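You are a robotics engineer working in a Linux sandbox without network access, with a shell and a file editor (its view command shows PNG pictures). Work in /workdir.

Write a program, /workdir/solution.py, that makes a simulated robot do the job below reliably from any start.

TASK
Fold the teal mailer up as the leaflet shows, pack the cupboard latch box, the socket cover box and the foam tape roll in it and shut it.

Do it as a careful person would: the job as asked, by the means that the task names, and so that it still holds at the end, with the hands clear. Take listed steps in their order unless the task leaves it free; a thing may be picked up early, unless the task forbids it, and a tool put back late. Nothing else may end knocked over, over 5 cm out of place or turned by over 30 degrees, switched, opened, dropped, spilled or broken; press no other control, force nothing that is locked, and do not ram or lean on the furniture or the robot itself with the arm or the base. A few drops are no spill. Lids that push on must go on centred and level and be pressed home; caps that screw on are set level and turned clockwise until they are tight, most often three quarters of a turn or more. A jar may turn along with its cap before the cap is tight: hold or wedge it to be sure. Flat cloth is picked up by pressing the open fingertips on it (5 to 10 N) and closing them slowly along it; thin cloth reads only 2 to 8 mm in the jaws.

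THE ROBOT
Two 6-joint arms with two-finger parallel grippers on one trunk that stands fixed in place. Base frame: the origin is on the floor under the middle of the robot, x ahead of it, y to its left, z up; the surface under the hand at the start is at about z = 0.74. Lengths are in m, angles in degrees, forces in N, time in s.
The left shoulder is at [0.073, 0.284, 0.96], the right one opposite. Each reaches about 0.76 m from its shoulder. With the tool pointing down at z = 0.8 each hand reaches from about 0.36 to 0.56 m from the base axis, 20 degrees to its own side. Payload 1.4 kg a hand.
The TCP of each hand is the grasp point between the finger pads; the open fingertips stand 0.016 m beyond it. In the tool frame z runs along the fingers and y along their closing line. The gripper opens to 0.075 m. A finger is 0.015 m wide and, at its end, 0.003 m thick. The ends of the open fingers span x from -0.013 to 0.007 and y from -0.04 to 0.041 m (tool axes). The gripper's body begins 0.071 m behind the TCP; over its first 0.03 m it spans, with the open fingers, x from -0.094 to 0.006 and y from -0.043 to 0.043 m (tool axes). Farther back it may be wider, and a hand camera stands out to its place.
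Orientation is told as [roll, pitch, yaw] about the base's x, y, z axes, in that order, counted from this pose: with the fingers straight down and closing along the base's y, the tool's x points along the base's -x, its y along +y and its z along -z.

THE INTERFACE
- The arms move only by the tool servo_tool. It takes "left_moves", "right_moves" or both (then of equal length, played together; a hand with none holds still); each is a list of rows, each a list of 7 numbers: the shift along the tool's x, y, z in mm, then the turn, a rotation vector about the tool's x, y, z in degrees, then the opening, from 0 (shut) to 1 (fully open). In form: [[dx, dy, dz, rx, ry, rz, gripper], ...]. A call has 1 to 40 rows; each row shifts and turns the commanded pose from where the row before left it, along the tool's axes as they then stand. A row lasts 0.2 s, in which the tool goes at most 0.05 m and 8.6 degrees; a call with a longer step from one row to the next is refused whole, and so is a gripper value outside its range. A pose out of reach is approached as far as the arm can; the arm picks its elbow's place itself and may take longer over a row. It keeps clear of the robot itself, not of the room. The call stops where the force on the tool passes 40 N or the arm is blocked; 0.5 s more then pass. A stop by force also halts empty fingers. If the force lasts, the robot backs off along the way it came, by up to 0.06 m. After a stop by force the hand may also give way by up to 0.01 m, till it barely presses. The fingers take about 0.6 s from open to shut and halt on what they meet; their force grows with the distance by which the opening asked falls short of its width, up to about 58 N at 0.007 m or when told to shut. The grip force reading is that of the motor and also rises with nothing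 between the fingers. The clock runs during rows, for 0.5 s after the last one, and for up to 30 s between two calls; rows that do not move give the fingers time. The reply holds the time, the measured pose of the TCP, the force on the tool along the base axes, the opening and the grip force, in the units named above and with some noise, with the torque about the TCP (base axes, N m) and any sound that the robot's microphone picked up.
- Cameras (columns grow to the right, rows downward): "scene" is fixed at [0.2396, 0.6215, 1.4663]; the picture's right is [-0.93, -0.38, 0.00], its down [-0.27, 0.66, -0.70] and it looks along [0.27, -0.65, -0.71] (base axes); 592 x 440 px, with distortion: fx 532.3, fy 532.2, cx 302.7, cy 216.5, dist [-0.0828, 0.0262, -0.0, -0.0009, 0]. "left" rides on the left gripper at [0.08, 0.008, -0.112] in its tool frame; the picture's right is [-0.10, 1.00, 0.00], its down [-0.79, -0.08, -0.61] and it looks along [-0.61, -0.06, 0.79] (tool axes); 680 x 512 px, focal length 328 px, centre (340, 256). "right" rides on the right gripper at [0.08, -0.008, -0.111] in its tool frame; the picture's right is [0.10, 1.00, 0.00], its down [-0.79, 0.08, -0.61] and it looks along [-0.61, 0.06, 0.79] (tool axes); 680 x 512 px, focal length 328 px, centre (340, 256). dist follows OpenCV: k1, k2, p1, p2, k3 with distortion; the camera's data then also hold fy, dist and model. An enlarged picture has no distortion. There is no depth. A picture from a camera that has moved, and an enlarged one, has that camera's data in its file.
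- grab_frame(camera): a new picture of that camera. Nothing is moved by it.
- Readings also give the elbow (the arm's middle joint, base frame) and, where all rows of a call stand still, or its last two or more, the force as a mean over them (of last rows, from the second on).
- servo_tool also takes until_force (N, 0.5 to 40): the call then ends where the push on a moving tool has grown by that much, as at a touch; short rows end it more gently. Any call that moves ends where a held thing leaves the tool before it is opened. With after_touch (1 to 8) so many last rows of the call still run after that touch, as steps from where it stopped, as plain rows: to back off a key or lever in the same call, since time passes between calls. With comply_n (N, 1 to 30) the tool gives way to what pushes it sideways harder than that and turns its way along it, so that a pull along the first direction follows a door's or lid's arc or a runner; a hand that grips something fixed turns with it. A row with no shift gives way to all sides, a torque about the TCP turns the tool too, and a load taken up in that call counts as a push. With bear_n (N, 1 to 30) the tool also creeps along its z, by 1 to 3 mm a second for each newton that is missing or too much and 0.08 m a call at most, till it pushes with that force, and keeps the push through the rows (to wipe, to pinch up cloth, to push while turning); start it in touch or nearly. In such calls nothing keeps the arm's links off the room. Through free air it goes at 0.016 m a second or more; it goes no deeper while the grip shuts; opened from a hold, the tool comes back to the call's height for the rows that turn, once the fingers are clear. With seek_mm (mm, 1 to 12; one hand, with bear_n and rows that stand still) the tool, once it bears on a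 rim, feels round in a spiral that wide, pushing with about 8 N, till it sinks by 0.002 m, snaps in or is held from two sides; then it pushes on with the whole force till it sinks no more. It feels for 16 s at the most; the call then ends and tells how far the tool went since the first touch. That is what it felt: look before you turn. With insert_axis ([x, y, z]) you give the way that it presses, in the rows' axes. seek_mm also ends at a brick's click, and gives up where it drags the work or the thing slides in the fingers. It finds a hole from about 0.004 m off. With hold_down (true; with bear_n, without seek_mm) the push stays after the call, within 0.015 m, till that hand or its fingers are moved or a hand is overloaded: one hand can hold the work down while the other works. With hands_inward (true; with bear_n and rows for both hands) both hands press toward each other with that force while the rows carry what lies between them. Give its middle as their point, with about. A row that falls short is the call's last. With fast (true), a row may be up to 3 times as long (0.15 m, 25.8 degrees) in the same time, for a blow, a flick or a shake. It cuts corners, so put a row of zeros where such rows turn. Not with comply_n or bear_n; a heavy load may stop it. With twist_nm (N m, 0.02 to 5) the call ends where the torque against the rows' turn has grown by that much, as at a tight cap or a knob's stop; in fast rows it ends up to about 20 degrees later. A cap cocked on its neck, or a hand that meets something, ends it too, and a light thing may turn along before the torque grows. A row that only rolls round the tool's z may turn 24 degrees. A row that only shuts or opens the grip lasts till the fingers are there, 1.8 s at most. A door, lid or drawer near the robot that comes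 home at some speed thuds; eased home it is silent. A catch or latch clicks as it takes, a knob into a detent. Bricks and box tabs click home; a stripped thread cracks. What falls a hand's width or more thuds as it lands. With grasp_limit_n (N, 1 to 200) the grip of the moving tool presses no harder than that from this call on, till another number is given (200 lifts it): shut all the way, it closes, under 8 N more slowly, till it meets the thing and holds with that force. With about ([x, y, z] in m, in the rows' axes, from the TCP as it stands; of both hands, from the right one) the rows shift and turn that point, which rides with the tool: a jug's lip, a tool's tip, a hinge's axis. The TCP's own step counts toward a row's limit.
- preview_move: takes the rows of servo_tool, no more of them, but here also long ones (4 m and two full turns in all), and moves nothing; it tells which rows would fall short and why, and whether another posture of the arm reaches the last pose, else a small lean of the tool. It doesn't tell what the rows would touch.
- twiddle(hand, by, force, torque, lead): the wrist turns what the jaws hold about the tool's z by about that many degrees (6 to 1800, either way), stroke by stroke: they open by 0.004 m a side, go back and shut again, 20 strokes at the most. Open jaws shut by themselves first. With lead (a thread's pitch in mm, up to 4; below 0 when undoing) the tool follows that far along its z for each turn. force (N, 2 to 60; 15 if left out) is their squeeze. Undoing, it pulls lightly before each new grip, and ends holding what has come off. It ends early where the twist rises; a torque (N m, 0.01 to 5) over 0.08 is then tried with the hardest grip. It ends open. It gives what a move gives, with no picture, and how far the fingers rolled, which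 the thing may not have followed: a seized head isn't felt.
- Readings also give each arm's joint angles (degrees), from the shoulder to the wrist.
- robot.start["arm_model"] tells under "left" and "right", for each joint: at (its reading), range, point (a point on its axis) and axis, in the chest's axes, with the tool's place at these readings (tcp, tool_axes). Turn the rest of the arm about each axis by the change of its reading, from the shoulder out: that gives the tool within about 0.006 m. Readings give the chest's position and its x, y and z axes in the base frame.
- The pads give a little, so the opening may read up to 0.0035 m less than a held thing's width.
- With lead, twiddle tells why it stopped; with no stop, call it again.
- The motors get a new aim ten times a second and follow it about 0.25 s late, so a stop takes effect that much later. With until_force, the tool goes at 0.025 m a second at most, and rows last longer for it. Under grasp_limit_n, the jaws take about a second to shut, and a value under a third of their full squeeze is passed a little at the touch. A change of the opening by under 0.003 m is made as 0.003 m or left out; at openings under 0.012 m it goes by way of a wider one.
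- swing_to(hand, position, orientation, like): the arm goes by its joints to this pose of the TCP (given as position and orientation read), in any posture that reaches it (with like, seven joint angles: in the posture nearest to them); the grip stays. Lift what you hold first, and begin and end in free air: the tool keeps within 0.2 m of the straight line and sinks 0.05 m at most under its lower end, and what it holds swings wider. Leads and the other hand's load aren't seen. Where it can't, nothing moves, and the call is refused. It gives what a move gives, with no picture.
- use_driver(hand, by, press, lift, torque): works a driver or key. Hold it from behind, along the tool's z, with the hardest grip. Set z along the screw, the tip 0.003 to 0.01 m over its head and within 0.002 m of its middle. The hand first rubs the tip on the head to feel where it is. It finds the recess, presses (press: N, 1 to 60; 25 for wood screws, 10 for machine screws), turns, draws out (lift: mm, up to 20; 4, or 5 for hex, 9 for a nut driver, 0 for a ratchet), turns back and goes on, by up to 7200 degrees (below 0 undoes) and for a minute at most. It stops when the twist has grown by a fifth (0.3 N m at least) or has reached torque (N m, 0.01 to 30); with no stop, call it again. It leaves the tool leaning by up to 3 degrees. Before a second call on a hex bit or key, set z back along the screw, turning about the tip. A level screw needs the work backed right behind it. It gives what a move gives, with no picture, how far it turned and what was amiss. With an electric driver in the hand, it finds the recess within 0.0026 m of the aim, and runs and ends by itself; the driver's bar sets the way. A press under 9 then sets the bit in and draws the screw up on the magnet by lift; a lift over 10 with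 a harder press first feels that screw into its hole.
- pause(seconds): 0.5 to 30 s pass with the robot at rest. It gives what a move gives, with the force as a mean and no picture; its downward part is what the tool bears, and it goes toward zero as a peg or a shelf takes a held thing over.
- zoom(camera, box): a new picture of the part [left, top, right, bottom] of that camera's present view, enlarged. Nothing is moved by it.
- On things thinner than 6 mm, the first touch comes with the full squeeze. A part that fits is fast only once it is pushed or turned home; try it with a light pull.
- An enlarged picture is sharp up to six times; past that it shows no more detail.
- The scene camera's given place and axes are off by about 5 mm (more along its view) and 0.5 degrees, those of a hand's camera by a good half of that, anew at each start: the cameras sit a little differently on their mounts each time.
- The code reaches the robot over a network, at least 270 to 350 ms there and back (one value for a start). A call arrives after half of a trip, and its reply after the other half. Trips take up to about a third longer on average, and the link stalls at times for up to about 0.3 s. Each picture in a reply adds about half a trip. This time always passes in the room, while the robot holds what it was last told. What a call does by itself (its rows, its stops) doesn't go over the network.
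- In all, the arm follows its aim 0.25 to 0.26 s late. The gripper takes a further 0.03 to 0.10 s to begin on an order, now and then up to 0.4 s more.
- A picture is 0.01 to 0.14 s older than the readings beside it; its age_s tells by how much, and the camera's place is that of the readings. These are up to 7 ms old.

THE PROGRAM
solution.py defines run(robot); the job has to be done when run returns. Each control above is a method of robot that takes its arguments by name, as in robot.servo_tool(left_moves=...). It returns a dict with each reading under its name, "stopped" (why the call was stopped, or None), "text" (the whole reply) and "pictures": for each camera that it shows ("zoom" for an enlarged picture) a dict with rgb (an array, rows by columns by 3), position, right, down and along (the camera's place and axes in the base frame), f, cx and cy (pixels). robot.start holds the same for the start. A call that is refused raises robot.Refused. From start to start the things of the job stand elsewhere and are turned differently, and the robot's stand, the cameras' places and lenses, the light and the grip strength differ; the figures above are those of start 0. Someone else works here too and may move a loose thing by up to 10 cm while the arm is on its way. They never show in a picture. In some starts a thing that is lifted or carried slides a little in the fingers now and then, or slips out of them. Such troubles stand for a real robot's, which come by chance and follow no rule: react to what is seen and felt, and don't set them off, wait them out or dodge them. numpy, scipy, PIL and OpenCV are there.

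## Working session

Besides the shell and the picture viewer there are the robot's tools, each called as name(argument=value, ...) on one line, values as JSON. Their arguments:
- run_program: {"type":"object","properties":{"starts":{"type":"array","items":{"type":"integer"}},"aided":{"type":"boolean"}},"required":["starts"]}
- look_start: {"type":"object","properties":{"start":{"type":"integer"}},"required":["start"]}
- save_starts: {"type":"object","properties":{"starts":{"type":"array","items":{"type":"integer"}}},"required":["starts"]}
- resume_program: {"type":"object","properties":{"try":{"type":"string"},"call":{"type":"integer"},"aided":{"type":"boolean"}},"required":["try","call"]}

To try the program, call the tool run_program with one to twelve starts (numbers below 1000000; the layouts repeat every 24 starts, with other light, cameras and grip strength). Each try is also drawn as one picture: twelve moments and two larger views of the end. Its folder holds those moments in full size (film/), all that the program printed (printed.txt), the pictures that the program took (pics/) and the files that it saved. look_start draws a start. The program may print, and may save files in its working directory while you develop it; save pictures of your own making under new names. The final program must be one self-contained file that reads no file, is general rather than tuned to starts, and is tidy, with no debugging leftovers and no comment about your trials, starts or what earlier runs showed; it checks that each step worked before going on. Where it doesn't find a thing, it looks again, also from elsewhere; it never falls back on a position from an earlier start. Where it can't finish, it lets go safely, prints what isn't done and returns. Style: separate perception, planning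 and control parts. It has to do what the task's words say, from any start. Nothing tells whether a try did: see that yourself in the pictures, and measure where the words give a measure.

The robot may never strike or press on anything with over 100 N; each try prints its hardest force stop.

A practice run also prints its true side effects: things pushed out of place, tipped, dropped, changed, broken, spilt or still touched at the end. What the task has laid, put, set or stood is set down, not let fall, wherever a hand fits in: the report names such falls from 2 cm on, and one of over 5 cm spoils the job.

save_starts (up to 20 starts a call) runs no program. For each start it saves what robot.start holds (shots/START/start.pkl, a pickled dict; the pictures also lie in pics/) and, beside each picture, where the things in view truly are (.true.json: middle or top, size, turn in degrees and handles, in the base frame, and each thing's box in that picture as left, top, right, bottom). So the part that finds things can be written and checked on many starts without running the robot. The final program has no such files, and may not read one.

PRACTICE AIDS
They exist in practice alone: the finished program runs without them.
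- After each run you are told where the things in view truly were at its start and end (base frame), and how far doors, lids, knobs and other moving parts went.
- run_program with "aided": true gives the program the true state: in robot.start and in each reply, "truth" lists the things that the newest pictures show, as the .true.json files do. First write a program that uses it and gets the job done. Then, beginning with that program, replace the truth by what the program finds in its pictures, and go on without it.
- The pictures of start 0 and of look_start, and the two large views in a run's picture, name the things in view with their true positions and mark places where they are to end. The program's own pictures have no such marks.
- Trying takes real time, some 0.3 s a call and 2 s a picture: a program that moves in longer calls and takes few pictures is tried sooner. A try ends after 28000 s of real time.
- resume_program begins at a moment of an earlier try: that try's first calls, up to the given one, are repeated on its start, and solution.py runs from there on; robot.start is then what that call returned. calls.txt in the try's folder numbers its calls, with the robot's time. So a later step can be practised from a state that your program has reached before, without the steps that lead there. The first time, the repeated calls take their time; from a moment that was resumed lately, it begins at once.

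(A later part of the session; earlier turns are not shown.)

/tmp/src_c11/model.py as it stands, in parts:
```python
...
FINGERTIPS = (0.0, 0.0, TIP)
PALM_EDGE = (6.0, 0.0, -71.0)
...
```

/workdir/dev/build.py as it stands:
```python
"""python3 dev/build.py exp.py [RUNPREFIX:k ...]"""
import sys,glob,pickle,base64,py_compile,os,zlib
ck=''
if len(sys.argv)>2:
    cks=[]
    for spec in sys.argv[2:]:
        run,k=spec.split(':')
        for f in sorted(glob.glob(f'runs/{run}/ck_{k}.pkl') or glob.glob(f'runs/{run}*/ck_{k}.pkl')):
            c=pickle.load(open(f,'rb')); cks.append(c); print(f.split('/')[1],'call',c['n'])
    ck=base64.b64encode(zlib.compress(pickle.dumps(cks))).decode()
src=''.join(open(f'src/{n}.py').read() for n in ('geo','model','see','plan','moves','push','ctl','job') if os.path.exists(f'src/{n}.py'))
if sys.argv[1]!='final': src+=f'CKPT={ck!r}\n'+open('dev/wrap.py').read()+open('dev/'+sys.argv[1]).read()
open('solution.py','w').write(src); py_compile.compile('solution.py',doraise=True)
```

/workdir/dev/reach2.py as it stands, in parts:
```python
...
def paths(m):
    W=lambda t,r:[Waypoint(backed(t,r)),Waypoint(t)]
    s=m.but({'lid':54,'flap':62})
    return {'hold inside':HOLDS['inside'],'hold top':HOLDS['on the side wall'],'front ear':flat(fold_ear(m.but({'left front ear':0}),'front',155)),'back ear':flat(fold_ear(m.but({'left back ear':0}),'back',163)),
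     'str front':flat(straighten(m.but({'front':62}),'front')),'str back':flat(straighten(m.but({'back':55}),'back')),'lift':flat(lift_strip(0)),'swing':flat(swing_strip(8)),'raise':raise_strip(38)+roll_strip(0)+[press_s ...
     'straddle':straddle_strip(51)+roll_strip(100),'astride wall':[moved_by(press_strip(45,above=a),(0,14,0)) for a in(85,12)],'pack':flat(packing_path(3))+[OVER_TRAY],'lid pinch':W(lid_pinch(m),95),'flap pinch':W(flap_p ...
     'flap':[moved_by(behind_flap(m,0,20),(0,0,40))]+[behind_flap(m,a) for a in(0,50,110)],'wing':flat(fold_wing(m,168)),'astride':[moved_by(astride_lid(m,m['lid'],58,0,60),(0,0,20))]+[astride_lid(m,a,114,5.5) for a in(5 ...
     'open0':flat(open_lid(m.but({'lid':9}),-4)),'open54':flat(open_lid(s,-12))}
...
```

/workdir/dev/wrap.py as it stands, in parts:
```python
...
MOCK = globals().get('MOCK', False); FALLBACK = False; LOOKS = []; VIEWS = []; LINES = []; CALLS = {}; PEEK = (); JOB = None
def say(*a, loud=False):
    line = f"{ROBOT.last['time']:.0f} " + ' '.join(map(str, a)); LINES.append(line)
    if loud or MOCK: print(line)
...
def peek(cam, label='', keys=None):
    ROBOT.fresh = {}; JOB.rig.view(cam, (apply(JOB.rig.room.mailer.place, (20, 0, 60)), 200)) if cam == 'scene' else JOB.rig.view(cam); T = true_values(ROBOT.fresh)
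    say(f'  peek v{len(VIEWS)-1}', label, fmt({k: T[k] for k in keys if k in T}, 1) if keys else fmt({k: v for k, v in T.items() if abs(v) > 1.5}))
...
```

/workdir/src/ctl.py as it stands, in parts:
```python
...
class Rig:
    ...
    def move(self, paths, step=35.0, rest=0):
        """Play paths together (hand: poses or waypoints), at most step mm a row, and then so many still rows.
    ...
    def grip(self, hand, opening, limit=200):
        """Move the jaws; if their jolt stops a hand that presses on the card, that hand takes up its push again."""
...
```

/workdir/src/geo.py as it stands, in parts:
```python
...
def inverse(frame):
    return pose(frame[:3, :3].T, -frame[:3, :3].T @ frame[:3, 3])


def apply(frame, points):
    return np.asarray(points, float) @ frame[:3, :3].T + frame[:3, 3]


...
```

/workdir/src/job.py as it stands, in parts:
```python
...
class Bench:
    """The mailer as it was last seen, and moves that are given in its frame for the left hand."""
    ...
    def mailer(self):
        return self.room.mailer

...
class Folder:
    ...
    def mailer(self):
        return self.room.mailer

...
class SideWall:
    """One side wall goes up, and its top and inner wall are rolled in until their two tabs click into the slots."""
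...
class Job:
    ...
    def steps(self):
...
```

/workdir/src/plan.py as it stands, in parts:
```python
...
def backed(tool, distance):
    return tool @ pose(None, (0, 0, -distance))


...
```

```bash
cd /workdir; cat > dev/e2.py <<'EOF'
_play = Bench.play
def play(self, paths, *a, **k):
    h = list(paths)[0]
    _play(self, paths, *a, **k)
    if MOCK: return
    label = f'n{ROBOT.n} w={self.rig[h].width:.1f}/{self.rig[h].opening:.0f} P={np.linalg.norm(self.rig[h].push):.0f} tip={apply(inverse(self.mailer.place) @ self.rig[h].tool, FINGERTIPS).round()}'
    if STEP in (9, 10) and (paths[h][-1].contact == PALM_EDGE or SKIPPED and h not in self.holds):
        if self.rig.clicks < 2 * (STEP - 8): peek(h, label, [f'{h} {p}' for p in ('outer', 'top', 'inner', 'front ear', 'back ear')] + ['front', 'back', 'lid'])
    elif STEP == 14 and h not in self.holds: peek(h, label, ['lid', 'flap', 'left wing', 'right wing', 'front', 'back'])
Bench.play = play
SKIP = {(0.455, -0.051): 9, (0.295, -0.092): 10, (0.385, 0.077): 9}; SKIPPED = []; WHERE = None
_lock = SideWall.lock
def lock(self):
    if WHERE == STEP and not SKIPPED:
        SKIPPED.append(1); say('SKIP lock', loud=True)
        self.rig.grip(self.hand, 40); self.rig.move({self.hand: [backed(self.rig[self.hand].aim, 110)]}, step=15)
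    else: _lock(self)
SideWall.lock = lock
def run(robot):
    global WHERE
    c = [t['centre'][:2] for t in robot.start.get('truth', []) if t['name'] == 'teal mailer']
    WHERE = next((s for p, s in SKIP.items() if c and np.linalg.norm(np.subtract(c[0], p)) < 0.004), None)
    steps(robot)
EOF
python3 dev/build.py e2.py; time python3 dev/mock.py -q 0 8 2>&1 | tail -12
```

```text
start 0
   899.0 DONE
   
start 8
   933.4 DONE
   
real	0m26.235s
user	0m25.381s
sys	0m0.432s
```

run_program(starts=[0,3,5,7,8,11,13,15,16,19,21,23], aided=true)

```text
start 0: the program ran to its end; ended at 1163 s after 781 calls; force stops 1, the hardest at 40 N; side effects: none; picture: runs/069_start0/film.png
truly, at the start (base frame, m): teal mailer middle [0.33, -0.142, 0.741], turned -84.0 degrees; cupboard latch box middle [0.353, 0.232, 0.749], turned -51.0 degrees; teal mailer inside top [0.334, -0.141, 0.743], turned -84.0 degrees; socket cover box middle [0.511, -0.332, 0.748], turned -111.0 degrees; foam tape roll middle [0.357, -0.535, 0.748], turned -3.0 degrees; teal mailer left front ear middle [0.228, -0.039, 0.741], turned to -0.0 degrees (shut 90.0, open 0.0); teal mailer left outer wall middle [0.315, -0.013, 0.741], turned to -0.0 degrees (shut 90.0, open 0.0); teal mailer left wall top middle [0.31, 0.027, 0.741], turned to 0.0 degrees (shut 90.0, open 0.0); teal mailer left inner wall middle [0.306, 0.066, 0.741], turned to 0.0 degrees (shut 90.0, open 0.0); teal mailer front wall middle [0.24, -0.152, 0.741], turned to 0.0 degrees (shut 90.0, open 0.0); teal mailer left back ear middle [0.405, -0.019, 0.741], turned to 0.0 degrees (shut 90.0, open 0.0); teal mailer right front ear middle [0.254, -0.265, 0.741], turned to -0.0 degrees (shut 90.0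, open 0.0); teal mailer right outer wall middle [0.344, -0.271, 0.741], turned to -0.0 degrees (shut 90.0, open 0.0); teal mailer right wall top middle [0.349, -0.311, 0.741], turned to 0.0 degrees (shut 90.0, open 0.0); teal mailer back wall middle [0.42, -0.132, 0.741], turned to -0.0 degrees (shut 90.0, open 0.0); teal mailer right inner wall middle [0.353, -0.35, 0.741], turned to 0.0 degrees (shut 90.0, open 0.0)
truly, at the end (base frame, m): teal mailer middle [0.389, -0.006, 0.741], turned -91.0 degrees; socket cover box middle [0.388, -0.006, 0.769], turned -92.0 degrees; foam tape roll middle [0.39, -0.004, 0.786], turned 85.0 degrees; teal mailer right wall top middle [0.387, -0.096, 0.815], turned to 81.7 degrees (shut 90.0, open 0.0); teal mailer left wall top middle [0.392, 0.084, 0.815], turned to 87.1 degrees (shut 90.0, open 0.0); teal mailer right outer wall middle [0.387, -0.099, 0.778], turned to 89.7 degrees (shut 90.0, open 0.0); teal mailer right inner wall middle [0.387, -0.092, 0.78], turned to 97.7 degrees (shut 90.0, open 0.0); teal mailer right lid wing middle [0.388, -0.084, 0.789], turned to 99.1 degrees (shut 90.0, open 0.0); teal mailer left front ear middle [0.361, 0.085, 0.777], turned to 89.9 degrees (shut 90.0, open 0.0); teal mailer left outer wall middle [0.392, 0.088, 0.778], turned to 89.6 degrees (shut 90.0, open 0.0); teal mailer left inner wall middle [0.391, 0.081, 0.779], turned to 92.3 degrees (shut 90.0, open 0.0); teal mailer left lid wing middle [0.392, 0.073, 0.789], turned to 97.2 degrees (shut 90.0, open 0.0); teal mailer lid middle [0.39, -0.006, 0.815], turned to 88.2 degrees (shut 90.0, open 0.0); teal mailer tuck flap middle [0.338, -0.004, 0.783], turned to 91.5 degrees (shut 90.0, open 0.0); teal mailer front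 wall middle [0.335, -0.004, 0.778], turned to 89.5 degrees (shut 90.0, open 0.0); teal mailer back wall middle [0.443, -0.007, 0.778], turned to 90.8 degrees (shut 90.0, open 0.0)
truly, parts that move: teal mailer left front ear turns from 90 (shut) to 0 (open) degrees: -0 at the start, -10.7 to 166.3 on the way, 89.9 at the end; teal mailer left outer wall turns from 90 (shut) to 0 (open) degrees: -0 at the start, -0 to 90.4 on the way, 89.6 at the end; teal mailer left wall top turns from 90 (shut) to 0 (open) degrees: 0 at the start, -0.1 to 88.5 on the way, 87.1 at the end; teal mailer left inner wall turns from 90 (shut) to 0 (open) degrees: 0 at the start, 0 to 112.6 on the way, 92.3 at the end; teal mailer front wall turns from 90 (shut) to 0 (open) degrees: 0 at the start, 0 to 141.7 on the way, 89.5 at the end; teal mailer left back ear turns from 90 (shut) to 0 (open) degrees: 0 at the start, -14.6 to 163.2 on the way, 89.8 at the end; teal mailer right front ear turns from 90 (shut) to 0 (open) degrees: -0 at the start, -10.7 to 162.9 on the way, 89.5 at the end; teal mailer right outer wall turns from 90 (shut) to 0 (open) degrees: -0 at the start, -0 to 90.3 on the way, 89.7 at the end
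686 TROUBLE 436 stopped in row 1 (right hand): the force on the tool passed its limit at 40 N
1163 DONE

start 3: the program ran to its end; ended at 1407 s after 929 calls; force stops 1, the hardest at 40 N; side effects: none; picture: runs/069_start3/film.png
truly, at the start (base frame, m): teal mailer middle [0.455, -0.051, 0.741], turned 109.0 degrees; cupboard latch box middle [0.381, 0.282, 0.749], turned -12.0 degrees; teal mailer inside top [0.451, -0.052, 0.743], turned 109.0 degrees; socket cover box middle [0.377, -0.461, 0.748], turned -81.0 degrees; foam tape roll middle [0.276, -0.324, 0.748], turned 126.0 degrees; teal mailer right lid wing middle [0.251, -0.006, 0.741], turned to 0.0 degrees (shut 90.0, open 0.0); teal mailer right back ear middle [0.334, 0.028, 0.741], turned to 0.0 degrees (shut 90.0, open 0.0); teal mailer left lid wing middle [0.322, -0.212, 0.741], turned to 0.0 degrees (shut 90.0, open 0.0); teal mailer left back ear middle [0.408, -0.188, 0.741], turned to 0.0 degrees (shut 90.0, open 0.0); teal mailer right wall top middle [0.4, 0.11, 0.741], turned to 0.0 degrees (shut 90.0, open 0.0); teal mailer right outer wall middle [0.413, 0.072, 0.741], turned to -0.0 degrees (shut 90.0, open 0.0); teal mailer right inner wall middle [0.387, 0.147, 0.741], turned to 0.0 degrees (shut 90.0, open 0.0); teal mailer lid middle [0.285, -0.109, 0.741], turned to -0.0 degrees (shut 90.0, open 0.0); teal mailer back wall middle [0.369, -0.08, 0.741], turned to -0.0 degrees (shut 90.0, open 0.0); teal mailer tuck flap middle [0.205, -0.137, 0.741], turned to -0.0 degrees (shut 90.0, open 0.0); teal mailer left wall top middle [0.51, -0.211, 0.741], turned to 0.0 degrees (shut 90.0, open 0.0)
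truly, at the end (base frame, m): teal mailer middle [0.4, 0.001, 0.741], turned -91.0 degrees; socket cover box middle [0.402, 0.004, 0.769], turned 90.0 degrees; foam tape roll middle [0.4, 0.003, 0.786], turned -144.0 degrees; teal mailer left wall top middle [0.402, 0.092, 0.815], turned to 87.6 degrees (shut 90.0, open 0.0); teal mailer right wall top middle [0.399, -0.089, 0.815], turned to 89.7 degrees (shut 90.0, open 0.0); teal mailer left front ear middle [0.371, 0.092, 0.777], turned to 90.0 degrees (shut 90.0, open 0.0); teal mailer left outer wall middle [0.402, 0.095, 0.778], turned to 89.7 degrees (shut 90.0, open 0.0); teal mailer right outer wall middle [0.399, -0.092, 0.778], turned to 89.6 degrees (shut 90.0, open 0.0); teal mailer left inner wall middle [0.402, 0.088, 0.779], turned to 91.9 degrees (shut 90.0, open 0.0); teal mailer left lid wing middle [0.402, 0.079, 0.789], turned to 98.7 degrees (shut 90.0, open 0.0); teal mailer right inner wall middle [0.399, -0.085, 0.779], turned to 89.7 degrees (shut 90.0, open 0.0); teal mailer right lid wing middle [0.4, -0.077, 0.789], turned to 97.8 degrees (shut 90.0, open 0.0); teal mailer right back ear middle [0.428, -0.089, 0.776], turned to 89.5 degrees (shut 90.0, open 0.0); teal mailer lid middle [0.401, 0.001, 0.816], turned to 88.0 degrees (shut 90.0, open 0.0); teal mailer tuck flap middle [0.349, 0.002, 0.784], turned to 91.6 degrees (shut 90.0, open 0.0); teal mailer front wall middle [0.346, 0.002, 0.778], turned to 89.5 degrees (shut 90.0, open 0.0)
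truly, parts that move: teal mailer right lid wing turns from 90 (shut) to 0 (open) degrees: 0 at the start, -0.8 to 165.4 on the way, 97.8 at the end; teal mailer right back ear turns from 90 (shut) to 0 (open) degrees: 0 at the start, -22 to 160.4 on the way, 89.5 at the end; teal mailer left lid wing turns from 90 (shut) to 0 (open) degrees: 0 at the start, 0 to 166.1 on the way, 98.7 at the end; teal mailer left back ear turns from 90 (shut) to 0 (open) degrees: 0 at the start, -22 to 156.2 on the way, 90 at the end; teal mailer right wall top turns from 90 (shut) to 0 (open) degrees: 0 at the start, -0.1 to 90.3 on the way, 89.7 at the end; teal mailer right outer wall turns from 90 (shut) to 0 (open) degrees: -0 at the start, -0 to 90.3 on the way, 89.6 at the end; teal mailer right inner wall turns from 90 (shut) to 0 (open) degrees: 0 at the start, -0.2 to 110.5 on the way, 89.7 at the end; teal mailer lid turns from 90 (shut) to 0 (open) degrees: -0 at the start, -13.1 to 88.1 on the way, 88 at the end
802 SKIP lock
823 TROUBLE 501 stopped in row 20 (right hand): the force on the tool passed its limit at 40 N
931 TROUBLE 600 a move fell short
1407 DONE

start 5: the program ran to its end; ended at 1325 s after 815 calls; force stops 1, the hardest at 40 N; side effects: none; picture: runs/069_start5/film.png
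truly, at the start (base frame, m): teal mailer middle [0.453, 0.038, 0.741], turned -126.0 degrees; cupboard latch box middle [0.578, 0.307, 0.749], turned -161.0 degrees; teal mailer inside top [0.457, 0.036, 0.743], turned -126.0 degrees; socket cover box middle [0.436, -0.301, 0.748], turned 58.0 degrees; foam tape roll middle [0.566, -0.317, 0.748], turned -8.0 degrees; teal mailer front wall middle [0.38, 0.091, 0.741], turned to 0.0 degrees (shut 90.0, open 0.0); teal mailer right front ear middle [0.314, -0.002, 0.741], turned to -0.0 degrees (shut 90.0, open 0.0); teal mailer left front ear middle [0.448, 0.183, 0.741], turned to -0.0 degrees (shut 90.0, open 0.0); teal mailer right outer wall middle [0.377, -0.067, 0.741], turned to -0.0 degrees (shut 90.0, open 0.0); teal mailer right inner wall middle [0.33, -0.131, 0.741], turned to 0.0 degrees (shut 90.0, open 0.0); teal mailer right wall top middle [0.353, -0.099, 0.741], turned to 0.0 degrees (shut 90.0, open 0.0); teal mailer left outer wall middle [0.53, 0.143, 0.741], turned to -0.0 degrees (shut 90.0, open 0.0); teal mailer left wall top middle [0.553, 0.175, 0.741], turned to 0.0 degrees (shut 90.0, open 0.0); teal mailer back wall middle [0.527, -0.015, 0.741], turned to -0.0 degrees (shut 90.0, open 0.0); teal mailer right back ear middle [0.458, -0.107, 0.741], turned to 0.0 degrees (shut 90.0, open 0.0); teal mailer left inner wall middle [0.576, 0.207, 0.741], turned to 0.0 degrees (shut 90.0, open 0.0)
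truly, at the end (base frame, m): teal mailer middle [0.401, 0.0, 0.741], turned -90.0 degrees; socket cover box middle [0.401, 0.002, 0.769], turned 92.0 degrees; foam tape roll middle [0.402, 0.001, 0.786], turned 81.0 degrees; teal mailer left wall top middle [0.401, 0.091, 0.815], turned to 88.2 degrees (shut 90.0, open 0.0); teal mailer right wall top middle [0.402, -0.09, 0.815], turned to 80.5 degrees (shut 90.0, open 0.0); teal mailer right front ear middle [0.371, -0.09, 0.777], turned to 89.5 degrees (shut 90.0, open 0.0); teal mailer left front ear middle [0.371, 0.09, 0.777], turned to 90.0 degrees (shut 90.0, open 0.0); teal mailer left outer wall middle [0.401, 0.094, 0.778], turned to 89.6 degrees (shut 90.0, open 0.0); teal mailer right outer wall middle [0.402, -0.093, 0.778], turned to 89.7 degrees (shut 90.0, open 0.0); teal mailer right inner wall middle [0.402, -0.086, 0.78], turned to 98.8 degrees (shut 90.0, open 0.0); teal mailer left inner wall middle [0.401, 0.087, 0.779], turned to 91.2 degrees (shut 90.0, open 0.0); teal mailer left lid wing middle [0.402, 0.079, 0.787], turned to 98.0 degrees (shut 90.0, open 0.0); teal mailer right lid wing middle [0.403, -0.078, 0.787], turned to 98.0 degrees (shut 90.0, open 0.0); teal mailer lid middle [0.402, 0.0, 0.814], turned to 90.1 degrees (shut 90.0, open 0.0); teal mailer tuck flap middle [0.35, 0.0, 0.779], turned to 89.6 degrees (shut 90.0, open 0.0); teal mailer front wall middle [0.347, 0.0, 0.778], turned to 89.3 degrees (shut 90.0, open 0.0)
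truly, parts that move: teal mailer front wall turns from 90 (shut) to 0 (open) degrees: 0 at the start, 0 to 143.4 on the way, 89.3 at the end; teal mailer right front ear turns from 90 (shut) to 0 (open) degrees: -0 at the start, -14.3 to 163.6 on the way, 89.5 at the end; teal mailer left front ear turns from 90 (shut) to 0 (open) degrees: -0 at the start, -14.3 to 165.3 on the way, 90 at the end; teal mailer right outer wall turns from 90 (shut) to 0 (open) degrees: -0 at the start, -0 to 90.3 on the way, 89.7 at the end; teal mailer right inner wall turns from 90 (shut) to 0 (open) degrees: 0 at the start, 0 to 110.1 on the way, 98.8 at the end; teal mailer right wall top turns from 90 (shut) to 0 (open) degrees: 0 at the start, -0.2 to 80.5 on the way, 80.5 at the end; teal mailer left outer wall turns from 90 (shut) to 0 (open) degrees: -0 at the start, -0 to 90.4 on the way, 89.6 at the end; teal mailer left wall top turns from 90 (shut) to 0 (open) degrees: 0 at the start, 0 to 89.2 on the way, 88.2 at the end
244 TROUBLE 169 stopped in row 22 (right hand): the force on the tool passed its limit at 40 N
1324 DONE

start 7: the program ran to its end; ended at 1274 s after 803 calls; force stops 2, the hardest at 40 N; side effects: none; picture: runs/069_start7/film.png
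truly, at the start (base frame, m): teal mailer middle [0.429, -0.135, 0.741], turned -151.0 degrees; cupboard latch box middle [0.437, 0.241, 0.749], turned -150.0 degrees; teal mailer inside top [0.431, -0.138, 0.743], turned -151.0 degrees; socket cover box middle [0.269, -0.389, 0.748], turned -3.0 degrees; foam tape roll middle [0.451, -0.472, 0.748], turned -57.0 degrees; teal mailer right wall top middle [0.28, -0.217, 0.741], turned to 0.0 degrees (shut 90.0, open 0.0); teal mailer right inner wall middle [0.246, -0.236, 0.741], turned to 0.0 degrees (shut 90.0, open 0.0); teal mailer right outer wall middle [0.315, -0.198, 0.741], turned to -0.0 degrees (shut 90.0, open 0.0); teal mailer right back ear middle [0.372, -0.268, 0.741], turned to 0.0 degrees (shut 90.0, open 0.0); teal mailer right front ear middle [0.286, -0.112, 0.741], turned to -0.0 degrees (shut 90.0, open 0.0); teal mailer front wall middle [0.385, -0.056, 0.741], turned to 0.0 degrees (shut 90.0, open 0.0); teal mailer right lid wing middle [0.42, -0.344, 0.741], turned to 0.0 degrees (shut 90.0, open 0.0); teal mailer back wall middle [0.473, -0.214, 0.741], turned to -0.0 degrees (shut 90.0, open 0.0); teal mailer left front ear middle [0.486, -0.002, 0.741], turned to -0.0 degrees (shut 90.0, open 0.0); teal mailer lid middle [0.516, -0.292, 0.741], turned to -0.0 degrees (shut 90.0, open 0.0); teal mailer left outer wall middle [0.543, -0.072, 0.741], turned to -0.0 degrees (shut 90.0, open 0.0)
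truly, at the end (base frame, m): teal mailer middle [0.401, -0.004, 0.741], turned -90.0 degrees; socket cover box middle [0.401, -0.001, 0.769], turned 90.0 degrees; foam tape roll middle [0.401, -0.003, 0.786], turned 33.0 degrees; teal mailer right wall top middle [0.4, -0.094, 0.815], turned to 88.7 degrees (shut 90.0, open 0.0); teal mailer left wall top middle [0.401, 0.086, 0.815], turned to 89.9 degrees (shut 90.0, open 0.0); teal mailer right outer wall middle [0.4, -0.098, 0.778], turned to 89.6 degrees (shut 90.0, open 0.0); teal mailer left front ear middle [0.371, 0.086, 0.777], turned to 90.0 degrees (shut 90.0, open 0.0); teal mailer left outer wall middle [0.401, 0.089, 0.778], turned to 89.7 degrees (shut 90.0, open 0.0); teal mailer right inner wall middle [0.4, -0.091, 0.779], turned to 90.7 degrees (shut 90.0, open 0.0); teal mailer right lid wing middle [0.402, -0.082, 0.786], turned to 98.9 degrees (shut 90.0, open 0.0); teal mailer left lid wing middle [0.403, 0.074, 0.786], turned to 98.1 degrees (shut 90.0, open 0.0); teal mailer lid middle [0.401, -0.004, 0.812], turned to 91.4 degrees (shut 90.0, open 0.0); teal mailer front wall middle [0.346, -0.004, 0.778], turned to 89.4 degrees (shut 90.0, open 0.0); teal mailer tuck flap middle [0.349, -0.004, 0.777], turned to 88.2 degrees (shut 90.0, open 0.0); teal mailer back wall middle [0.454, -0.005, 0.778], turned to 91.0 degrees (shut 90.0, open 0.0)
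truly, parts that move: teal mailer right wall top turns from 90 (shut) to 0 (open) degrees: 0 at the start, -0.1 to 90.4 on the way, 88.7 at the end; teal mailer right inner wall turns from 90 (shut) to 0 (open) degrees: 0 at the start, 0 to 111.6 on the way, 90.7 at the end; teal mailer right outer wall turns from 90 (shut) to 0 (open) degrees: -0 at the start, -0 to 90.3 on the way, 89.6 at the end; teal mailer right back ear turns from 90 (shut) to 0 (open) degrees: 0 at the start, -18.9 to 161.9 on the way, 89.5 at the end; teal mailer right front ear turns from 90 (shut) to 0 (open) degrees: -0 at the start, -17.1 to 164.4 on the way, 89.5 at the end; teal mailer front wall turns from 90 (shut) to 0 (open) degrees: 0 at the start, 0 to 144.3 on the way, 89.4 at the end; teal mailer right lid wing turns from 90 (shut) to 0 (open) degrees: 0 at the start, -1.1 to 168 on the way, 98.9 at the end; teal mailer back wall turns from 90 (shut) to 0 (open) degrees: -0 at the start, -0 to 144.8 on the way, 91 at the end
220 TROUBLE 150 stopped in row 19 (right hand): the force on the tool passed its limit at 40 N
742 TROUBLE 440 stopped in row 1 (right hand): the force on the tool passed its limit at 40 N
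1274 DONE

start 8: the program ran to its end; ended at 1377 s after 817 calls; force stops 0; side effects: none; picture: runs/069_start8/film.png
truly, at the start (base frame, m): teal mailer middle [0.338, -0.077, 0.741], turned -113.0 degrees; cupboard latch box middle [0.374, 0.323, 0.749], turned -86.0 degrees; teal mailer inside top [0.342, -0.079, 0.743], turned -113.0 degrees; socket cover box middle [0.646, -0.38, 0.748], turned -23.0 degrees; foam tape roll middle [0.426, -0.379, 0.748], turned 160.0 degrees; teal mailer left front ear middle [0.302, 0.063, 0.741], turned to -0.0 degrees (shut 90.0, open 0.0); teal mailer front wall middle [0.255, -0.041, 0.741], turned to -0.0 degrees (shut 90.0, open 0.0); teal mailer left outer wall middle [0.39, 0.042, 0.741], turned to -0.0 degrees (shut 90.0, open 0.0); teal mailer left wall top middle [0.406, 0.079, 0.741], turned to 0.0 degrees (shut 90.0, open 0.0); teal mailer left inner wall middle [0.421, 0.115, 0.741], turned to 0.0 degrees (shut 90.0, open 0.0); teal mailer right front ear middle [0.211, -0.146, 0.741], turned to -0.0 degrees (shut 90.0, open 0.0); teal mailer right wall top middle [0.271, -0.233, 0.741], turned to 0.0 degrees (shut 90.0, open 0.0); teal mailer left back ear middle [0.465, -0.008, 0.741], turned to 0.0 degrees (shut 90.0, open 0.0); teal mailer right outer wall middle [0.287, -0.196, 0.741], turned to -0.0 degrees (shut 90.0, open 0.0); teal mailer right inner wall middle [0.255, -0.269, 0.741], turned to 0.0 degrees (shut 90.0, open 0.0); teal mailer right back ear middle [0.375, -0.217, 0.741], turned to 0.0 degrees (shut 90.0, open 0.0)
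truly, at the end (base frame, m): teal mailer middle [0.406, 0.001, 0.741], turned -90.0 degrees; socket cover box middle [0.406, 0.004, 0.769], turned 85.0 degrees; foam tape roll middle [0.407, 0.001, 0.786], turned -110.0 degrees; teal mailer left wall top middle [0.405, 0.091, 0.815], turned to 88.5 degrees (shut 90.0, open 0.0); teal mailer right wall top middle [0.406, -0.089, 0.815], turned to 89.3 degrees (shut 90.0, open 0.0); teal mailer left front ear middle [0.375, 0.091, 0.777], turned to 90.0 degrees (shut 90.0, open 0.0); teal mailer left outer wall middle [0.405, 0.095, 0.778], turned to 89.7 degrees (shut 90.0, open 0.0); teal mailer right front ear middle [0.375, -0.089, 0.777], turned to 89.5 degrees (shut 90.0, open 0.0); teal mailer right outer wall middle [0.406, -0.092, 0.778], turned to 89.6 degrees (shut 90.0, open 0.0); teal mailer right inner wall middle [0.406, -0.085, 0.779], turned to 90.2 degrees (shut 90.0, open 0.0); teal mailer left lid wing middle [0.407, 0.079, 0.786], turned to 98.7 degrees (shut 90.0, open 0.0); teal mailer right lid wing middle [0.407, -0.078, 0.786], turned to 96.1 degrees (shut 90.0, open 0.0); teal mailer lid middle [0.406, 0.001, 0.813], turned to 90.5 degrees (shut 90.0, open 0.0); teal mailer tuck flap middle [0.354, 0.001, 0.779], turned to 89.2 degrees (shut 90.0, open 0.0); teal mailer front wall middle [0.351, 0.001, 0.778], turned to 89.3 degrees (shut 90.0, open 0.0); teal mailer back wall middle [0.459, 0.001, 0.778], turned to 91.0 degrees (shut 90.0, open 0.0)
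truly, parts that move: teal mailer left front ear turns from 90 (shut) to 0 (open) degrees: -0 at the start, -14.3 to 166.1 on the way, 90 at the end; teal mailer front wall turns from 90 (shut) to 0 (open) degrees: -0 at the start, -0 to 143.4 on the way, 89.3 at the end; teal mailer left outer wall turns from 90 (shut) to 0 (open) degrees: -0 at the start, -0 to 90.3 on the way, 89.7 at the end; teal mailer left wall top turns from 90 (shut) to 0 (open) degrees: 0 at the start, 0 to 89.9 on the way, 88.5 at the end; teal mailer left inner wall turns from 90 (shut) to 0 (open) degrees: 0 at the start, 0 to 110.6 on the way, 91 at the end; teal mailer right front ear turns from 90 (shut) to 0 (open) degrees: -0 at the start, -14.3 to 165.5 on the way, 89.5 at the end; teal mailer right wall top turns from 90 (shut) to 0 (open) degrees: 0 at the start, -0.2 to 90.3 on the way, 89.3 at the end; teal mailer left back ear turns from 90 (shut) to 0 (open) degrees: 0 at the start, -13.6 to 162.3 on the way, 90.5 at the end
1377 DONE

start 11: the program ran to its end; ended at 1742 s after 1287 calls; force stops 2, the hardest at 40 N; side effects: kit mailer is still touched; picture: runs/069_start11/film.png
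truly, at the start (base frame, m): teal mailer middle [0.332, -0.097, 0.741], turned -94.0 degrees; cupboard latch box middle [0.489, 0.179, 0.749], turned -131.0 degrees; teal mailer inside top [0.336, -0.098, 0.743], turned -94.0 degrees; socket cover box middle [0.398, -0.442, 0.748], turned 116.0 degrees; foam tape roll middle [0.598, -0.276, 0.748], turned 161.0 degrees; teal mailer right wall top middle [0.321, -0.267, 0.741], turned to 0.0 degrees (shut 90.0, open 0.0); teal mailer left front ear middle [0.251, 0.022, 0.741], turned to -0.0 degrees (shut 90.0, open 0.0); teal mailer right inner wall middle [0.318, -0.306, 0.741], turned to 0.0 degrees (shut 90.0, open 0.0); teal mailer right outer wall middle [0.323, -0.227, 0.741], turned to -0.0 degrees (shut 90.0, open 0.0); teal mailer left outer wall middle [0.341, 0.032, 0.741], turned to -0.0 degrees (shut 90.0, open 0.0); teal mailer right front ear middle [0.236, -0.205, 0.741], turned to -0.0 degrees (shut 90.0, open 0.0); teal mailer left wall top middle [0.343, 0.072, 0.741], turned to 0.0 degrees (shut 90.0, open 0.0); teal mailer front wall middle [0.242, -0.091, 0.741], turned to -0.0 degrees (shut 90.0, open 0.0); teal mailer left inner wall middle [0.346, 0.111, 0.741], turned to 0.0 degrees (shut 90.0, open 0.0); teal mailer right back ear middle [0.413, -0.217, 0.741], turned to 0.0 degrees (shut 90.0, open 0.0); teal mailer left back ear middle [0.429, 0.01, 0.741], turned to 0.0 degrees (shut 90.0, open 0.0)
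truly, at the end (base frame, m): teal mailer middle [0.408, 0.0, 0.741], turned -91.0 degrees; cupboard latch box middle [0.387, 0.489, 0.749], turned -179.0 degrees; socket cover box middle [0.384, -0.485, 0.748], turned 179.0 degrees; foam tape roll middle [0.505, -0.481, 0.748], turned -19.0 degrees; teal mailer right front ear middle [0.377, -0.087, 0.777], turned to 96.4 degrees (shut 90.0, open 0.0); teal mailer right back ear middle [0.438, -0.09, 0.777], turned to 92.4 degrees (shut 90.0, open 0.0); teal mailer front wall middle [0.354, 0.0, 0.778], turned to 89.6 degrees (shut 90.0, open 0.0); teal mailer back wall middle [0.463, -0.001, 0.778], turned to 89.0 degrees (shut 90.0, open 0.0); teal mailer right outer wall middle [0.407, -0.13, 0.742], turned to 0.2 degrees (shut 90.0, open 0.0); teal mailer left wall top middle [0.41, 0.09, 0.814], turned to 92.9 degrees (shut 90.0, open 0.0); teal mailer left lid wing middle [0.466, 0.108, 0.866], turned to -0.0 degrees (shut 90.0, open 0.0); teal mailer lid middle [0.465, -0.001, 0.867], turned to -0.3 degrees (shut 90.0, open 0.0); teal mailer left inner wall middle [0.41, 0.086, 0.778], turned to 86.6 degrees (shut 90.0, open 0.0); teal mailer right wall top middle [0.406, -0.17, 0.742], turned to -0.2 degrees (shut 90.0, open 0.0); teal mailer left front ear middle [0.379, 0.09, 0.777], turned to 89.5 degrees (shut 90.0, open 0.0); teal mailer left outer wall middle [0.41, 0.093, 0.778], turned to 89.6 degrees (shut 90.0, open 0.0)
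truly, parts that move: teal mailer right wall top turns from 90 (shut) to 0 (open) degrees: 0 at the start, -0.2 to 0.2 on the way, -0.2 at the end; teal mailer left front ear turns from 90 (shut) to 0 (open) degrees: -0 at the start, -13.5 to 165.6 on the way, 89.5 at the end; teal mailer right inner wall turns from 90 (shut) to 0 (open) degrees: 0 at the start, -0.3 to 0.2 on the way, -0.3 at the end; teal mailer right outer wall turns from 90 (shut) to 0 (open) degrees: -0 at the start, -0 to 2.2 on the way, 0.2 at the end; teal mailer left outer wall turns from 90 (shut) to 0 (open) degrees: -0 at the start, -0 to 92.3 on the way, 89.6 at the end; teal mailer right front ear turns from 90 (shut) to 0 (open) degrees: -0 at the start, -13.5 to 163.6 on the way, 96.4 at the end; teal mailer left wall top turns from 90 (shut) to 0 (open) degrees: 0 at the start, 0 to 93.2 on the way, 92.9 at the end; teal mailer front wall turns from 90 (shut) to 0 (open) degrees: -0 at the start, -0 to 143 on the way, 89.6 at the end
321 TROUBLE 194 stopped in row 22 (right hand): the force on the tool passed its limit at 40 N
867 TROUBLE 511 stopped in row 1 (right hand): the force on the tool passed its limit at 40 N
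1742 TROUBLE 1287 could not lock the left side wall
1742 FAILED in 9

start 13: the program ran to its end; ended at 1389 s after 903 calls; force stops 3, the hardest at 40 N; side effects: none; picture: runs/069_start13/film.png
truly, at the start (base frame, m): teal mailer middle [0.295, -0.092, 0.741], turned -68.0 degrees; cupboard latch box middle [0.534, 0.312, 0.749], turned -70.0 degrees; teal mailer inside top [0.298, -0.091, 0.743], turned -68.0 degrees; socket cover box middle [0.541, -0.24, 0.748], turned 52.0 degrees; foam tape roll middle [0.257, -0.365, 0.748], turned 143.0 degrees; teal mailer left outer wall middle [0.246, 0.028, 0.741], turned to -0.0 degrees (shut 90.0, open 0.0); teal mailer left wall top middle [0.231, 0.065, 0.741], turned to 0.0 degrees (shut 90.0, open 0.0); teal mailer right outer wall middle [0.343, -0.213, 0.741], turned to -0.0 degrees (shut 90.0, open 0.0); teal mailer right wall top middle [0.358, -0.25, 0.741], turned to 0.0 degrees (shut 90.0, open 0.0); teal mailer left back ear middle [0.334, 0.047, 0.741], turned to 0.0 degrees (shut 90.0, open 0.0); teal mailer right front ear middle [0.255, -0.231, 0.741], turned to -0.0 degrees (shut 90.0, open 0.0); teal mailer left inner wall middle [0.216, 0.101, 0.741], turned to 0.0 degrees (shut 90.0, open 0.0); teal mailer right inner wall middle [0.373, -0.286, 0.741], turned to 0.0 degrees (shut 90.0, open 0.0); teal mailer left front ear middle [0.169, -0.02, 0.741], turned to -0.0 degrees (shut 90.0, open 0.0); teal mailer right back ear middle [0.42, -0.165, 0.741], turned to 0.0 degrees (shut 90.0, open 0.0); teal mailer left lid wing middle [0.419, 0.076, 0.741], turned to 0.0 degrees (shut 90.0, open 0.0)
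truly, at the end (base frame, m): socket cover box middle [0.402, 0.003, 0.769], turned 93.0 degrees; foam tape roll middle [0.402, 0.0, 0.786], turned -125.0 degrees; teal mailer left wall top middle [0.398, 0.09, 0.815], turned to 86.0 degrees (shut 90.0, open 0.0); teal mailer right wall top middle [0.403, -0.091, 0.815], turned to 82.3 degrees (shut 90.0, open 0.0); teal mailer right front ear middle [0.372, -0.092, 0.777], turned to 89.5 degrees (shut 90.0, open 0.0); teal mailer left outer wall middle [0.398, 0.093, 0.778], turned to 89.7 degrees (shut 90.0, open 0.0); teal mailer left front ear middle [0.367, 0.088, 0.777], turned to 90.0 degrees (shut 90.0, open 0.0); teal mailer right outer wall middle [0.403, -0.094, 0.778], turned to 89.7 degrees (shut 90.0, open 0.0); teal mailer left inner wall middle [0.398, 0.086, 0.779], turned to 93.4 degrees (shut 90.0, open 0.0); teal mailer right inner wall middle [0.403, -0.087, 0.779], turned to 97.1 degrees (shut 90.0, open 0.0); teal mailer left lid wing middle [0.399, 0.077, 0.787], turned to 98.5 degrees (shut 90.0, open 0.0); teal mailer right lid wing middle [0.404, -0.079, 0.787], turned to 96.9 degrees (shut 90.0, open 0.0); teal mailer lid middle [0.401, -0.001, 0.814], turned to 89.6 degrees (shut 90.0, open 0.0); teal mailer tuck flap middle [0.349, -0.002, 0.781], turned to 90.1 degrees (shut 90.0, open 0.0); teal mailer front wall middle [0.346, -0.002, 0.778], turned to 89.4 degrees (shut 90.0, open 0.0); teal mailer back wall middle [0.454, 0.001, 0.778], turned to 90.9 degrees (shut 90.0, open 0.0)
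truly, parts that move: teal mailer left outer wall turns from 90 (shut) to 0 (open) degrees: -0 at the start, -0 to 90.4 on the way, 89.7 at the end; teal mailer left wall top turns from 90 (shut) to 0 (open) degrees: 0 at the start, -0.1 to 87.4 on the way, 86 at the end; teal mailer right outer wall turns from 90 (shut) to 0 (open) degrees: -0 at the start, -0 to 90.2 on the way, 89.7 at the end; teal mailer right wall top turns from 90 (shut) to 0 (open) degrees: 0 at the start, -0.1 to 82.3 on the way, 82.3 at the end; teal mailer left back ear turns from 90 (shut) to 0 (open) degrees: 0 at the start, -12.9 to 161.8 on the way, 89.8 at the end; teal mailer right front ear turns from 90 (shut) to 0 (open) degrees: -0 at the start, -13.7 to 163.8 on the way, 89.5 at the end; teal mailer left inner wall turns from 90 (shut) to 0 (open) degrees: 0 at the start, -0.1 to 111.1 on the way, 93.4 at the end; teal mailer right inner wall turns from 90 (shut) to 0 (open) degrees: 0 at the start, 0 to 101.9 on the way, 97.1 at the end
361 TROUBLE 250 stopped in row 9 (right hand): the force on the tool passed its limit at 40 N
396 TROUBLE 280 stopped in row 11 (left hand): the force on the tool passed its limit at 40 N
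882 TROUBLE 563 stopped in row 1 (right hand): the force on the tool passed its limit at 40 N
1011 SKIP lock
1389 DONE

start 15: the program ran to its end; ended at 1075 s after 630 calls; force stops 6, the hardest at 40 N; side effects: kit mailer is still touched; kit mailer left side is still touched; kit mailer left inner is still touched; picture: runs/069_start15/film.png
truly, at the start (base frame, m): teal mailer middle [0.385, 0.077, 0.741], turned -90.0 degrees; cupboard latch box middle [0.397, 0.43, 0.749], turned -92.0 degrees; teal mailer inside top [0.389, 0.077, 0.743], turned -90.0 degrees; socket cover box middle [0.492, -0.209, 0.748], turned 85.0 degrees; foam tape roll middle [0.298, -0.207, 0.748], turned 57.0 degrees; teal mailer right wall top middle [0.386, -0.093, 0.741], turned to 0.0 degrees (shut 90.0, open 0.0); teal mailer right inner wall middle [0.386, -0.132, 0.741], turned to 0.0 degrees (shut 90.0, open 0.0); teal mailer right front ear middle [0.297, -0.037, 0.741], turned to -0.0 degrees (shut 90.0, open 0.0); teal mailer right outer wall middle [0.386, -0.053, 0.741], turned to -0.0 degrees (shut 90.0, open 0.0); teal mailer left front ear middle [0.296, 0.191, 0.741], turned to -0.0 degrees (shut 90.0, open 0.0); teal mailer front wall middle [0.295, 0.077, 0.741], turned to -0.0 degrees (shut 90.0, open 0.0); teal mailer left outer wall middle [0.385, 0.207, 0.741], turned to -0.0 degrees (shut 90.0, open 0.0); teal mailer left wall top middle [0.385, 0.247, 0.741], turned to 0.0 degrees (shut 90.0, open 0.0); teal mailer right back ear middle [0.475, -0.037, 0.741], turned to 0.0 degrees (shut 90.0, open 0.0); teal mailer left inner wall middle [0.385, 0.286, 0.741], turned to 0.0 degrees (shut 90.0, open 0.0); teal mailer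 left back ear middle [0.474, 0.191, 0.741], turned to 0.0 degrees (shut 90.0, open 0.0)
truly, at the end (base frame, m): teal mailer middle [0.413, -0.022, 0.741], turned -91.0 degrees; cupboard latch box middle [0.386, 0.489, 0.749], turned -179.0 degrees; teal mailer inside top [0.417, -0.022, 0.743], turned -91.0 degrees; socket cover box middle [0.39, -0.443, 0.748], turned 1.0 degrees; foam tape roll middle [0.508, -0.442, 0.748], turned 55.0 degrees; teal mailer left wall top middle [0.415, 0.074, 0.818], turned to 6.7 degrees (shut 90.0, open 0.0); teal mailer left inner wall middle [0.414, 0.04, 0.807], turned to 107.8 degrees (shut 90.0, open 0.0); teal mailer left front ear middle [0.38, 0.065, 0.779], turned to 98.9 degrees (shut 90.0, open 0.0); teal mailer left outer wall middle [0.415, 0.073, 0.778], turned to 88.0 degrees (shut 90.0, open 0.0); teal mailer front wall middle [0.355, -0.021, 0.777], turned to 83.9 degrees (shut 90.0, open 0.0); teal mailer back wall middle [0.467, -0.023, 0.778], turned to 90.0 degrees (shut 90.0, open 0.0); teal mailer left back ear middle [0.449, 0.053, 0.777], turned to 126.6 degrees (shut 90.0, open 0.0); teal mailer right front ear middle [0.378, -0.108, 0.779], turned to 97.0 degrees (shut 90.0, open 0.0); teal mailer right back ear middle [0.442, -0.111, 0.777], turned to 93.5 degrees (shut 90.0, open 0.0); teal mailer left lid wing middle [0.47, 0.086, 0.866], turned to -1.2 degrees (shut 90.0, open 0.0); teal mailer right outer wall middle [0.412, -0.152, 0.742], turned to 0.1 degrees (shut 90.0, open 0.0)
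truly, parts that move: teal mailer right wall top turns from 90 (shut) to 0 (open) degrees: 0 at the start, -0.2 to 0 on the way, 0 at the end; teal mailer right inner wall turns from 90 (shut) to 0 (open) degrees: 0 at the start, -0.2 to 0.1 on the way, -0 at the end; teal mailer right front ear turns from 90 (shut) to 0 (open) degrees: -0 at the start, -11.5 to 164.7 on the way, 97 at the end; teal mailer right outer wall turns from 90 (shut) to 0 (open) degrees: -0 at the start, -0 to 0.2 on the way, 0.1 at the end; teal mailer left front ear turns from 90 (shut) to 0 (open) degrees: -0 at the start, -11.5 to 165.6 on the way, 98.9 at the end; teal mailer front wall turns from 90 (shut) to 0 (open) degrees: -0 at the start, -0 to 142 on the way, 83.9 at the end; teal mailer left outer wall turns from 90 (shut) to 0 (open) degrees: -0 at the start, -0 to 91.1 on the way, 88 at the end; teal mailer left wall top turns from 90 (shut) to 0 (open) degrees: 0 at the start, -23.8 to 69.5 on the way, 6.7 at the end
865 SKIP lock
887 TROUBLE 517 stopped in row 14 (right hand): the force on the tool passed its limit at 40 N
893 TROUBLE 521 stopped in row 10 (right hand): the force on the tool passed its limit at 40 N
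983 TROUBLE 573 stopped in row 19 (right hand): the force on the tool passed its limit at 40 N
989 TROUBLE 577 stopped in row 9 (right hand): the force on the tool passed its limit at 40 N
1068 TROUBLE 626 stopped in row 18 (right hand): the force on the tool passed its limit at 40 N
1075 TROUBLE 630 stopped in row 10 (right hand): the force on the tool passed its limit at 40 N
1075 FAILED in 9

start 16: the program ran to its end; ended at 1207 s after 795 calls; force stops 1, the hardest at 40 N; side effects: none; picture: runs/069_start16/film.png
truly, at the start (base frame, m): teal mailer middle [0.389, 0.067, 0.741], turned -105.0 degrees; cupboard latch box middle [0.292, 0.468, 0.749], turned -136.0 degrees; teal mailer inside top [0.393, 0.066, 0.743], turned -105.0 degrees; socket cover box middle [0.429, -0.329, 0.748], turned -26.0 degrees; foam tape roll middle [0.421, -0.164, 0.748], turned 29.0 degrees; teal mailer left front ear middle [0.334, 0.2, 0.741], turned to -0.0 degrees (shut 90.0, open 0.0); teal mailer left outer wall middle [0.424, 0.192, 0.741], turned to -0.0 degrees (shut 90.0, open 0.0); teal mailer left wall top middle [0.434, 0.231, 0.741], turned to 0.0 degrees (shut 90.0, open 0.0); teal mailer front wall middle [0.302, 0.091, 0.741], turned to -0.0 degrees (shut 90.0, open 0.0); teal mailer left inner wall middle [0.445, 0.268, 0.741], turned to 0.0 degrees (shut 90.0, open 0.0); teal mailer right front ear middle [0.273, -0.019, 0.741], turned to -0.0 degrees (shut 90.0, open 0.0); teal mailer left back ear middle [0.505, 0.153, 0.741], turned to 0.0 degrees (shut 90.0, open 0.0); teal mailer right wall top middle [0.344, -0.097, 0.741], turned to 0.0 degrees (shut 90.0, open 0.0); teal mailer right inner wall middle [0.333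, -0.135, 0.741], turned to 0.0 degrees (shut 90.0, open 0.0); teal mailer right outer wall middle [0.354, -0.058, 0.741], turned to -0.0 degrees (shut 90.0, open 0.0); teal mailer back wall middle [0.476, 0.043, 0.741], turned to -0.0 degrees (shut 90.0, open 0.0)
truly, at the end (base frame, m): teal mailer middle [0.392, 0.009, 0.741], turned -89.0 degrees; socket cover box middle [0.394, 0.01, 0.769], turned 91.0 degrees; foam tape roll middle [0.393, 0.007, 0.786], turned 120.0 degrees; teal mailer left wall top middle [0.39, 0.099, 0.815], turned to 90.0 degrees (shut 90.0, open 0.0); teal mailer right wall top middle [0.393, -0.082, 0.815], turned to 81.1 degrees (shut 90.0, open 0.0); teal mailer left outer wall middle [0.39, 0.102, 0.778], turned to 89.6 degrees (shut 90.0, open 0.0); teal mailer left front ear middle [0.36, 0.098, 0.777], turned to 90.0 degrees (shut 90.0, open 0.0); teal mailer left inner wall middle [0.39, 0.095, 0.779], turned to 89.4 degrees (shut 90.0, open 0.0); teal mailer left lid wing middle [0.392, 0.087, 0.787], turned to 98.7 degrees (shut 90.0, open 0.0); teal mailer right front ear middle [0.363, -0.082, 0.777], turned to 89.5 degrees (shut 90.0, open 0.0); teal mailer right outer wall middle [0.393, -0.085, 0.778], turned to 89.7 degrees (shut 90.0, open 0.0); teal mailer right inner wall middle [0.393, -0.078, 0.78], turned to 98.2 degrees (shut 90.0, open 0.0); teal mailer right lid wing middle [0.394, -0.069, 0.787], turned to 98.7 degrees (shut 90.0, open 0.0); teal mailer lid middle [0.392, 0.009, 0.814], turned to 90.0 degrees (shut 90.0, open 0.0); teal mailer tuck flap middle [0.34, 0.008, 0.78], turned to 89.6 degrees (shut 90.0, open 0.0); teal mailer front wall middle [0.337, 0.008, 0.778], turned to 89.3 degrees (shut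 90.0, open 0.0)
truly, parts that move: teal mailer left front ear turns from 90 (shut) to 0 (open) degrees: -0 at the start, -14.7 to 165.6 on the way, 90 at the end; teal mailer left outer wall turns from 90 (shut) to 0 (open) degrees: -0 at the start, -0 to 90.3 on the way, 89.6 at the end; teal mailer left wall top turns from 90 (shut) to 0 (open) degrees: 0 at the start, -0.1 to 90.5 on the way, 90 at the end; teal mailer front wall turns from 90 (shut) to 0 (open) degrees: -0 at the start, -0 to 143.6 on the way, 89.3 at the end; teal mailer left inner wall turns from 90 (shut) to 0 (open) degrees: 0 at the start, 0 to 111.6 on the way, 89.4 at the end; teal mailer right front ear turns from 90 (shut) to 0 (open) degrees: -0 at the start, -14.7 to 164.4 on the way, 89.5 at the end; teal mailer left back ear turns from 90 (shut) to 0 (open) degrees: 0 at the start, -18.2 to 165.1 on the way, 90 at the end; teal mailer right wall top turns from 90 (shut) to 0 (open) degrees: 0 at the start, -0.1 to 81.1 on the way, 81.1 at the end
760 TROUBLE 478 stopped in row 1 (right hand): the force on the tool passed its limit at 40 N
1206 DONE

start 19: the program ran to its end; ended at 1230 s after 800 calls; force stops 0; side effects: none; picture: runs/069_start19/film.png
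truly, at the start (base frame, m): teal mailer middle [0.366, -0.061, 0.741], turned -89.0 degrees; cupboard latch box middle [0.443, 0.407, 0.749], turned 26.0 degrees; teal mailer inside top [0.37, -0.061, 0.743], turned -89.0 degrees; socket cover box middle [0.634, -0.245, 0.748], turned -51.0 degrees; foam tape roll middle [0.496, -0.354, 0.748], turned -69.0 degrees; teal mailer left front ear middle [0.275, 0.051, 0.741], turned to -0.0 degrees (shut 90.0, open 0.0); teal mailer left outer wall middle [0.364, 0.069, 0.741], turned to -0.0 degrees (shut 90.0, open 0.0); teal mailer left wall top middle [0.363, 0.109, 0.741], turned to 0.0 degrees (shut 90.0, open 0.0); teal mailer left inner wall middle [0.363, 0.148, 0.741], turned to 0.0 degrees (shut 90.0, open 0.0); teal mailer front wall middle [0.276, -0.063, 0.741], turned to -0.0 degrees (shut 90.0, open 0.0); teal mailer left back ear middle [0.453, 0.054, 0.741], turned to 0.0 degrees (shut 90.0, open 0.0); teal mailer back wall middle [0.457, -0.06, 0.741], turned to -0.0 degrees (shut 90.0, open 0.0); teal mailer right front ear middle [0.279, -0.177, 0.741], turned to -0.0 degrees (shut 90.0, open 0.0); teal mailer right inner wall middle [0.37, -0.27, 0.741], turned to 0.0 degrees (shut 90.0, open 0.0); teal mailer left lid wing middle [0.543, 0.051, 0.741], turned to 0.0 degrees (shut 90.0, open 0.0); teal mailer right outer wall middle [0.368, -0.191, 0.741], turned to -0.0 degrees (shut 90.0, open 0.0)
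truly, at the end (base frame, m): socket cover box middle [0.401, 0.004, 0.769], turned 87.0 degrees; foam tape roll middle [0.4, 0.004, 0.786], turned 17.0 degrees; teal mailer left wall top middle [0.399, 0.093, 0.815], turned to 86.1 degrees (shut 90.0, open 0.0); teal mailer right wall top middle [0.401, -0.087, 0.815], turned to 81.8 degrees (shut 90.0, open 0.0); teal mailer left front ear middle [0.369, 0.093, 0.777], turned to 90.0 degrees (shut 90.0, open 0.0); teal mailer left outer wall middle [0.399, 0.097, 0.778], turned to 89.7 degrees (shut 90.0, open 0.0); teal mailer right outer wall middle [0.401, -0.09, 0.778], turned to 89.7 degrees (shut 90.0, open 0.0); teal mailer left inner wall middle [0.399, 0.09, 0.779], turned to 93.3 degrees (shut 90.0, open 0.0); teal mailer right inner wall middle [0.401, -0.083, 0.78], turned to 97.6 degrees (shut 90.0, open 0.0); teal mailer left lid wing middle [0.401, 0.082, 0.785], turned to 96.6 degrees (shut 90.0, open 0.0); teal mailer right lid wing middle [0.403, -0.075, 0.785], turned to 97.3 degrees (shut 90.0, open 0.0); teal mailer lid middle [0.4, 0.003, 0.812], turned to 91.5 degrees (shut 90.0, open 0.0); teal mailer front wall middle [0.345, 0.003, 0.778], turned to 89.4 degrees (shut 90.0, open 0.0); teal mailer tuck flap middle [0.348, 0.003, 0.777], turned to 88.2 degrees (shut 90.0, open 0.0); teal mailer back wall middle [0.453, 0.004, 0.778], turned to 91.0 degrees (shut 90.0, open 0.0)
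truly, parts that move: teal mailer left front ear turns from 90 (shut) to 0 (open) degrees: -0 at the start, -12.7 to 166.5 on the way, 90 at the end; teal mailer left outer wall turns from 90 (shut) to 0 (open) degrees: -0 at the start, -0 to 90.4 on the way, 89.7 at the end; teal mailer left wall top turns from 90 (shut) to 0 (open) degrees: 0 at the start, -0.1 to 87.2 on the way, 86.1 at the end; teal mailer left inner wall turns from 90 (shut) to 0 (open) degrees: 0 at the start, -0.2 to 110.7 on the way, 93.3 at the end; teal mailer front wall turns from 90 (shut) to 0 (open) degrees: -0 at the start, -0 to 142.6 on the way, 89.4 at the end; teal mailer left back ear turns from 90 (shut) to 0 (open) degrees: 0 at the start, -11.9 to 160.5 on the way, 90.1 at the end; teal mailer back wall turns from 90 (shut) to 0 (open) degrees: -0 at the start, -0 to 142 on the way, 91 at the end; teal mailer right front ear turns from 90 (shut) to 0 (open) degrees: -0 at the start, -12.7 to 164.9 on the way, 89.5 at the end
1230 DONE

start 21: the program ran to its end; ended at 1421 s after 862 calls; force stops 1, the hardest at 40 N; side effects: none; picture: runs/069_start21/film.png
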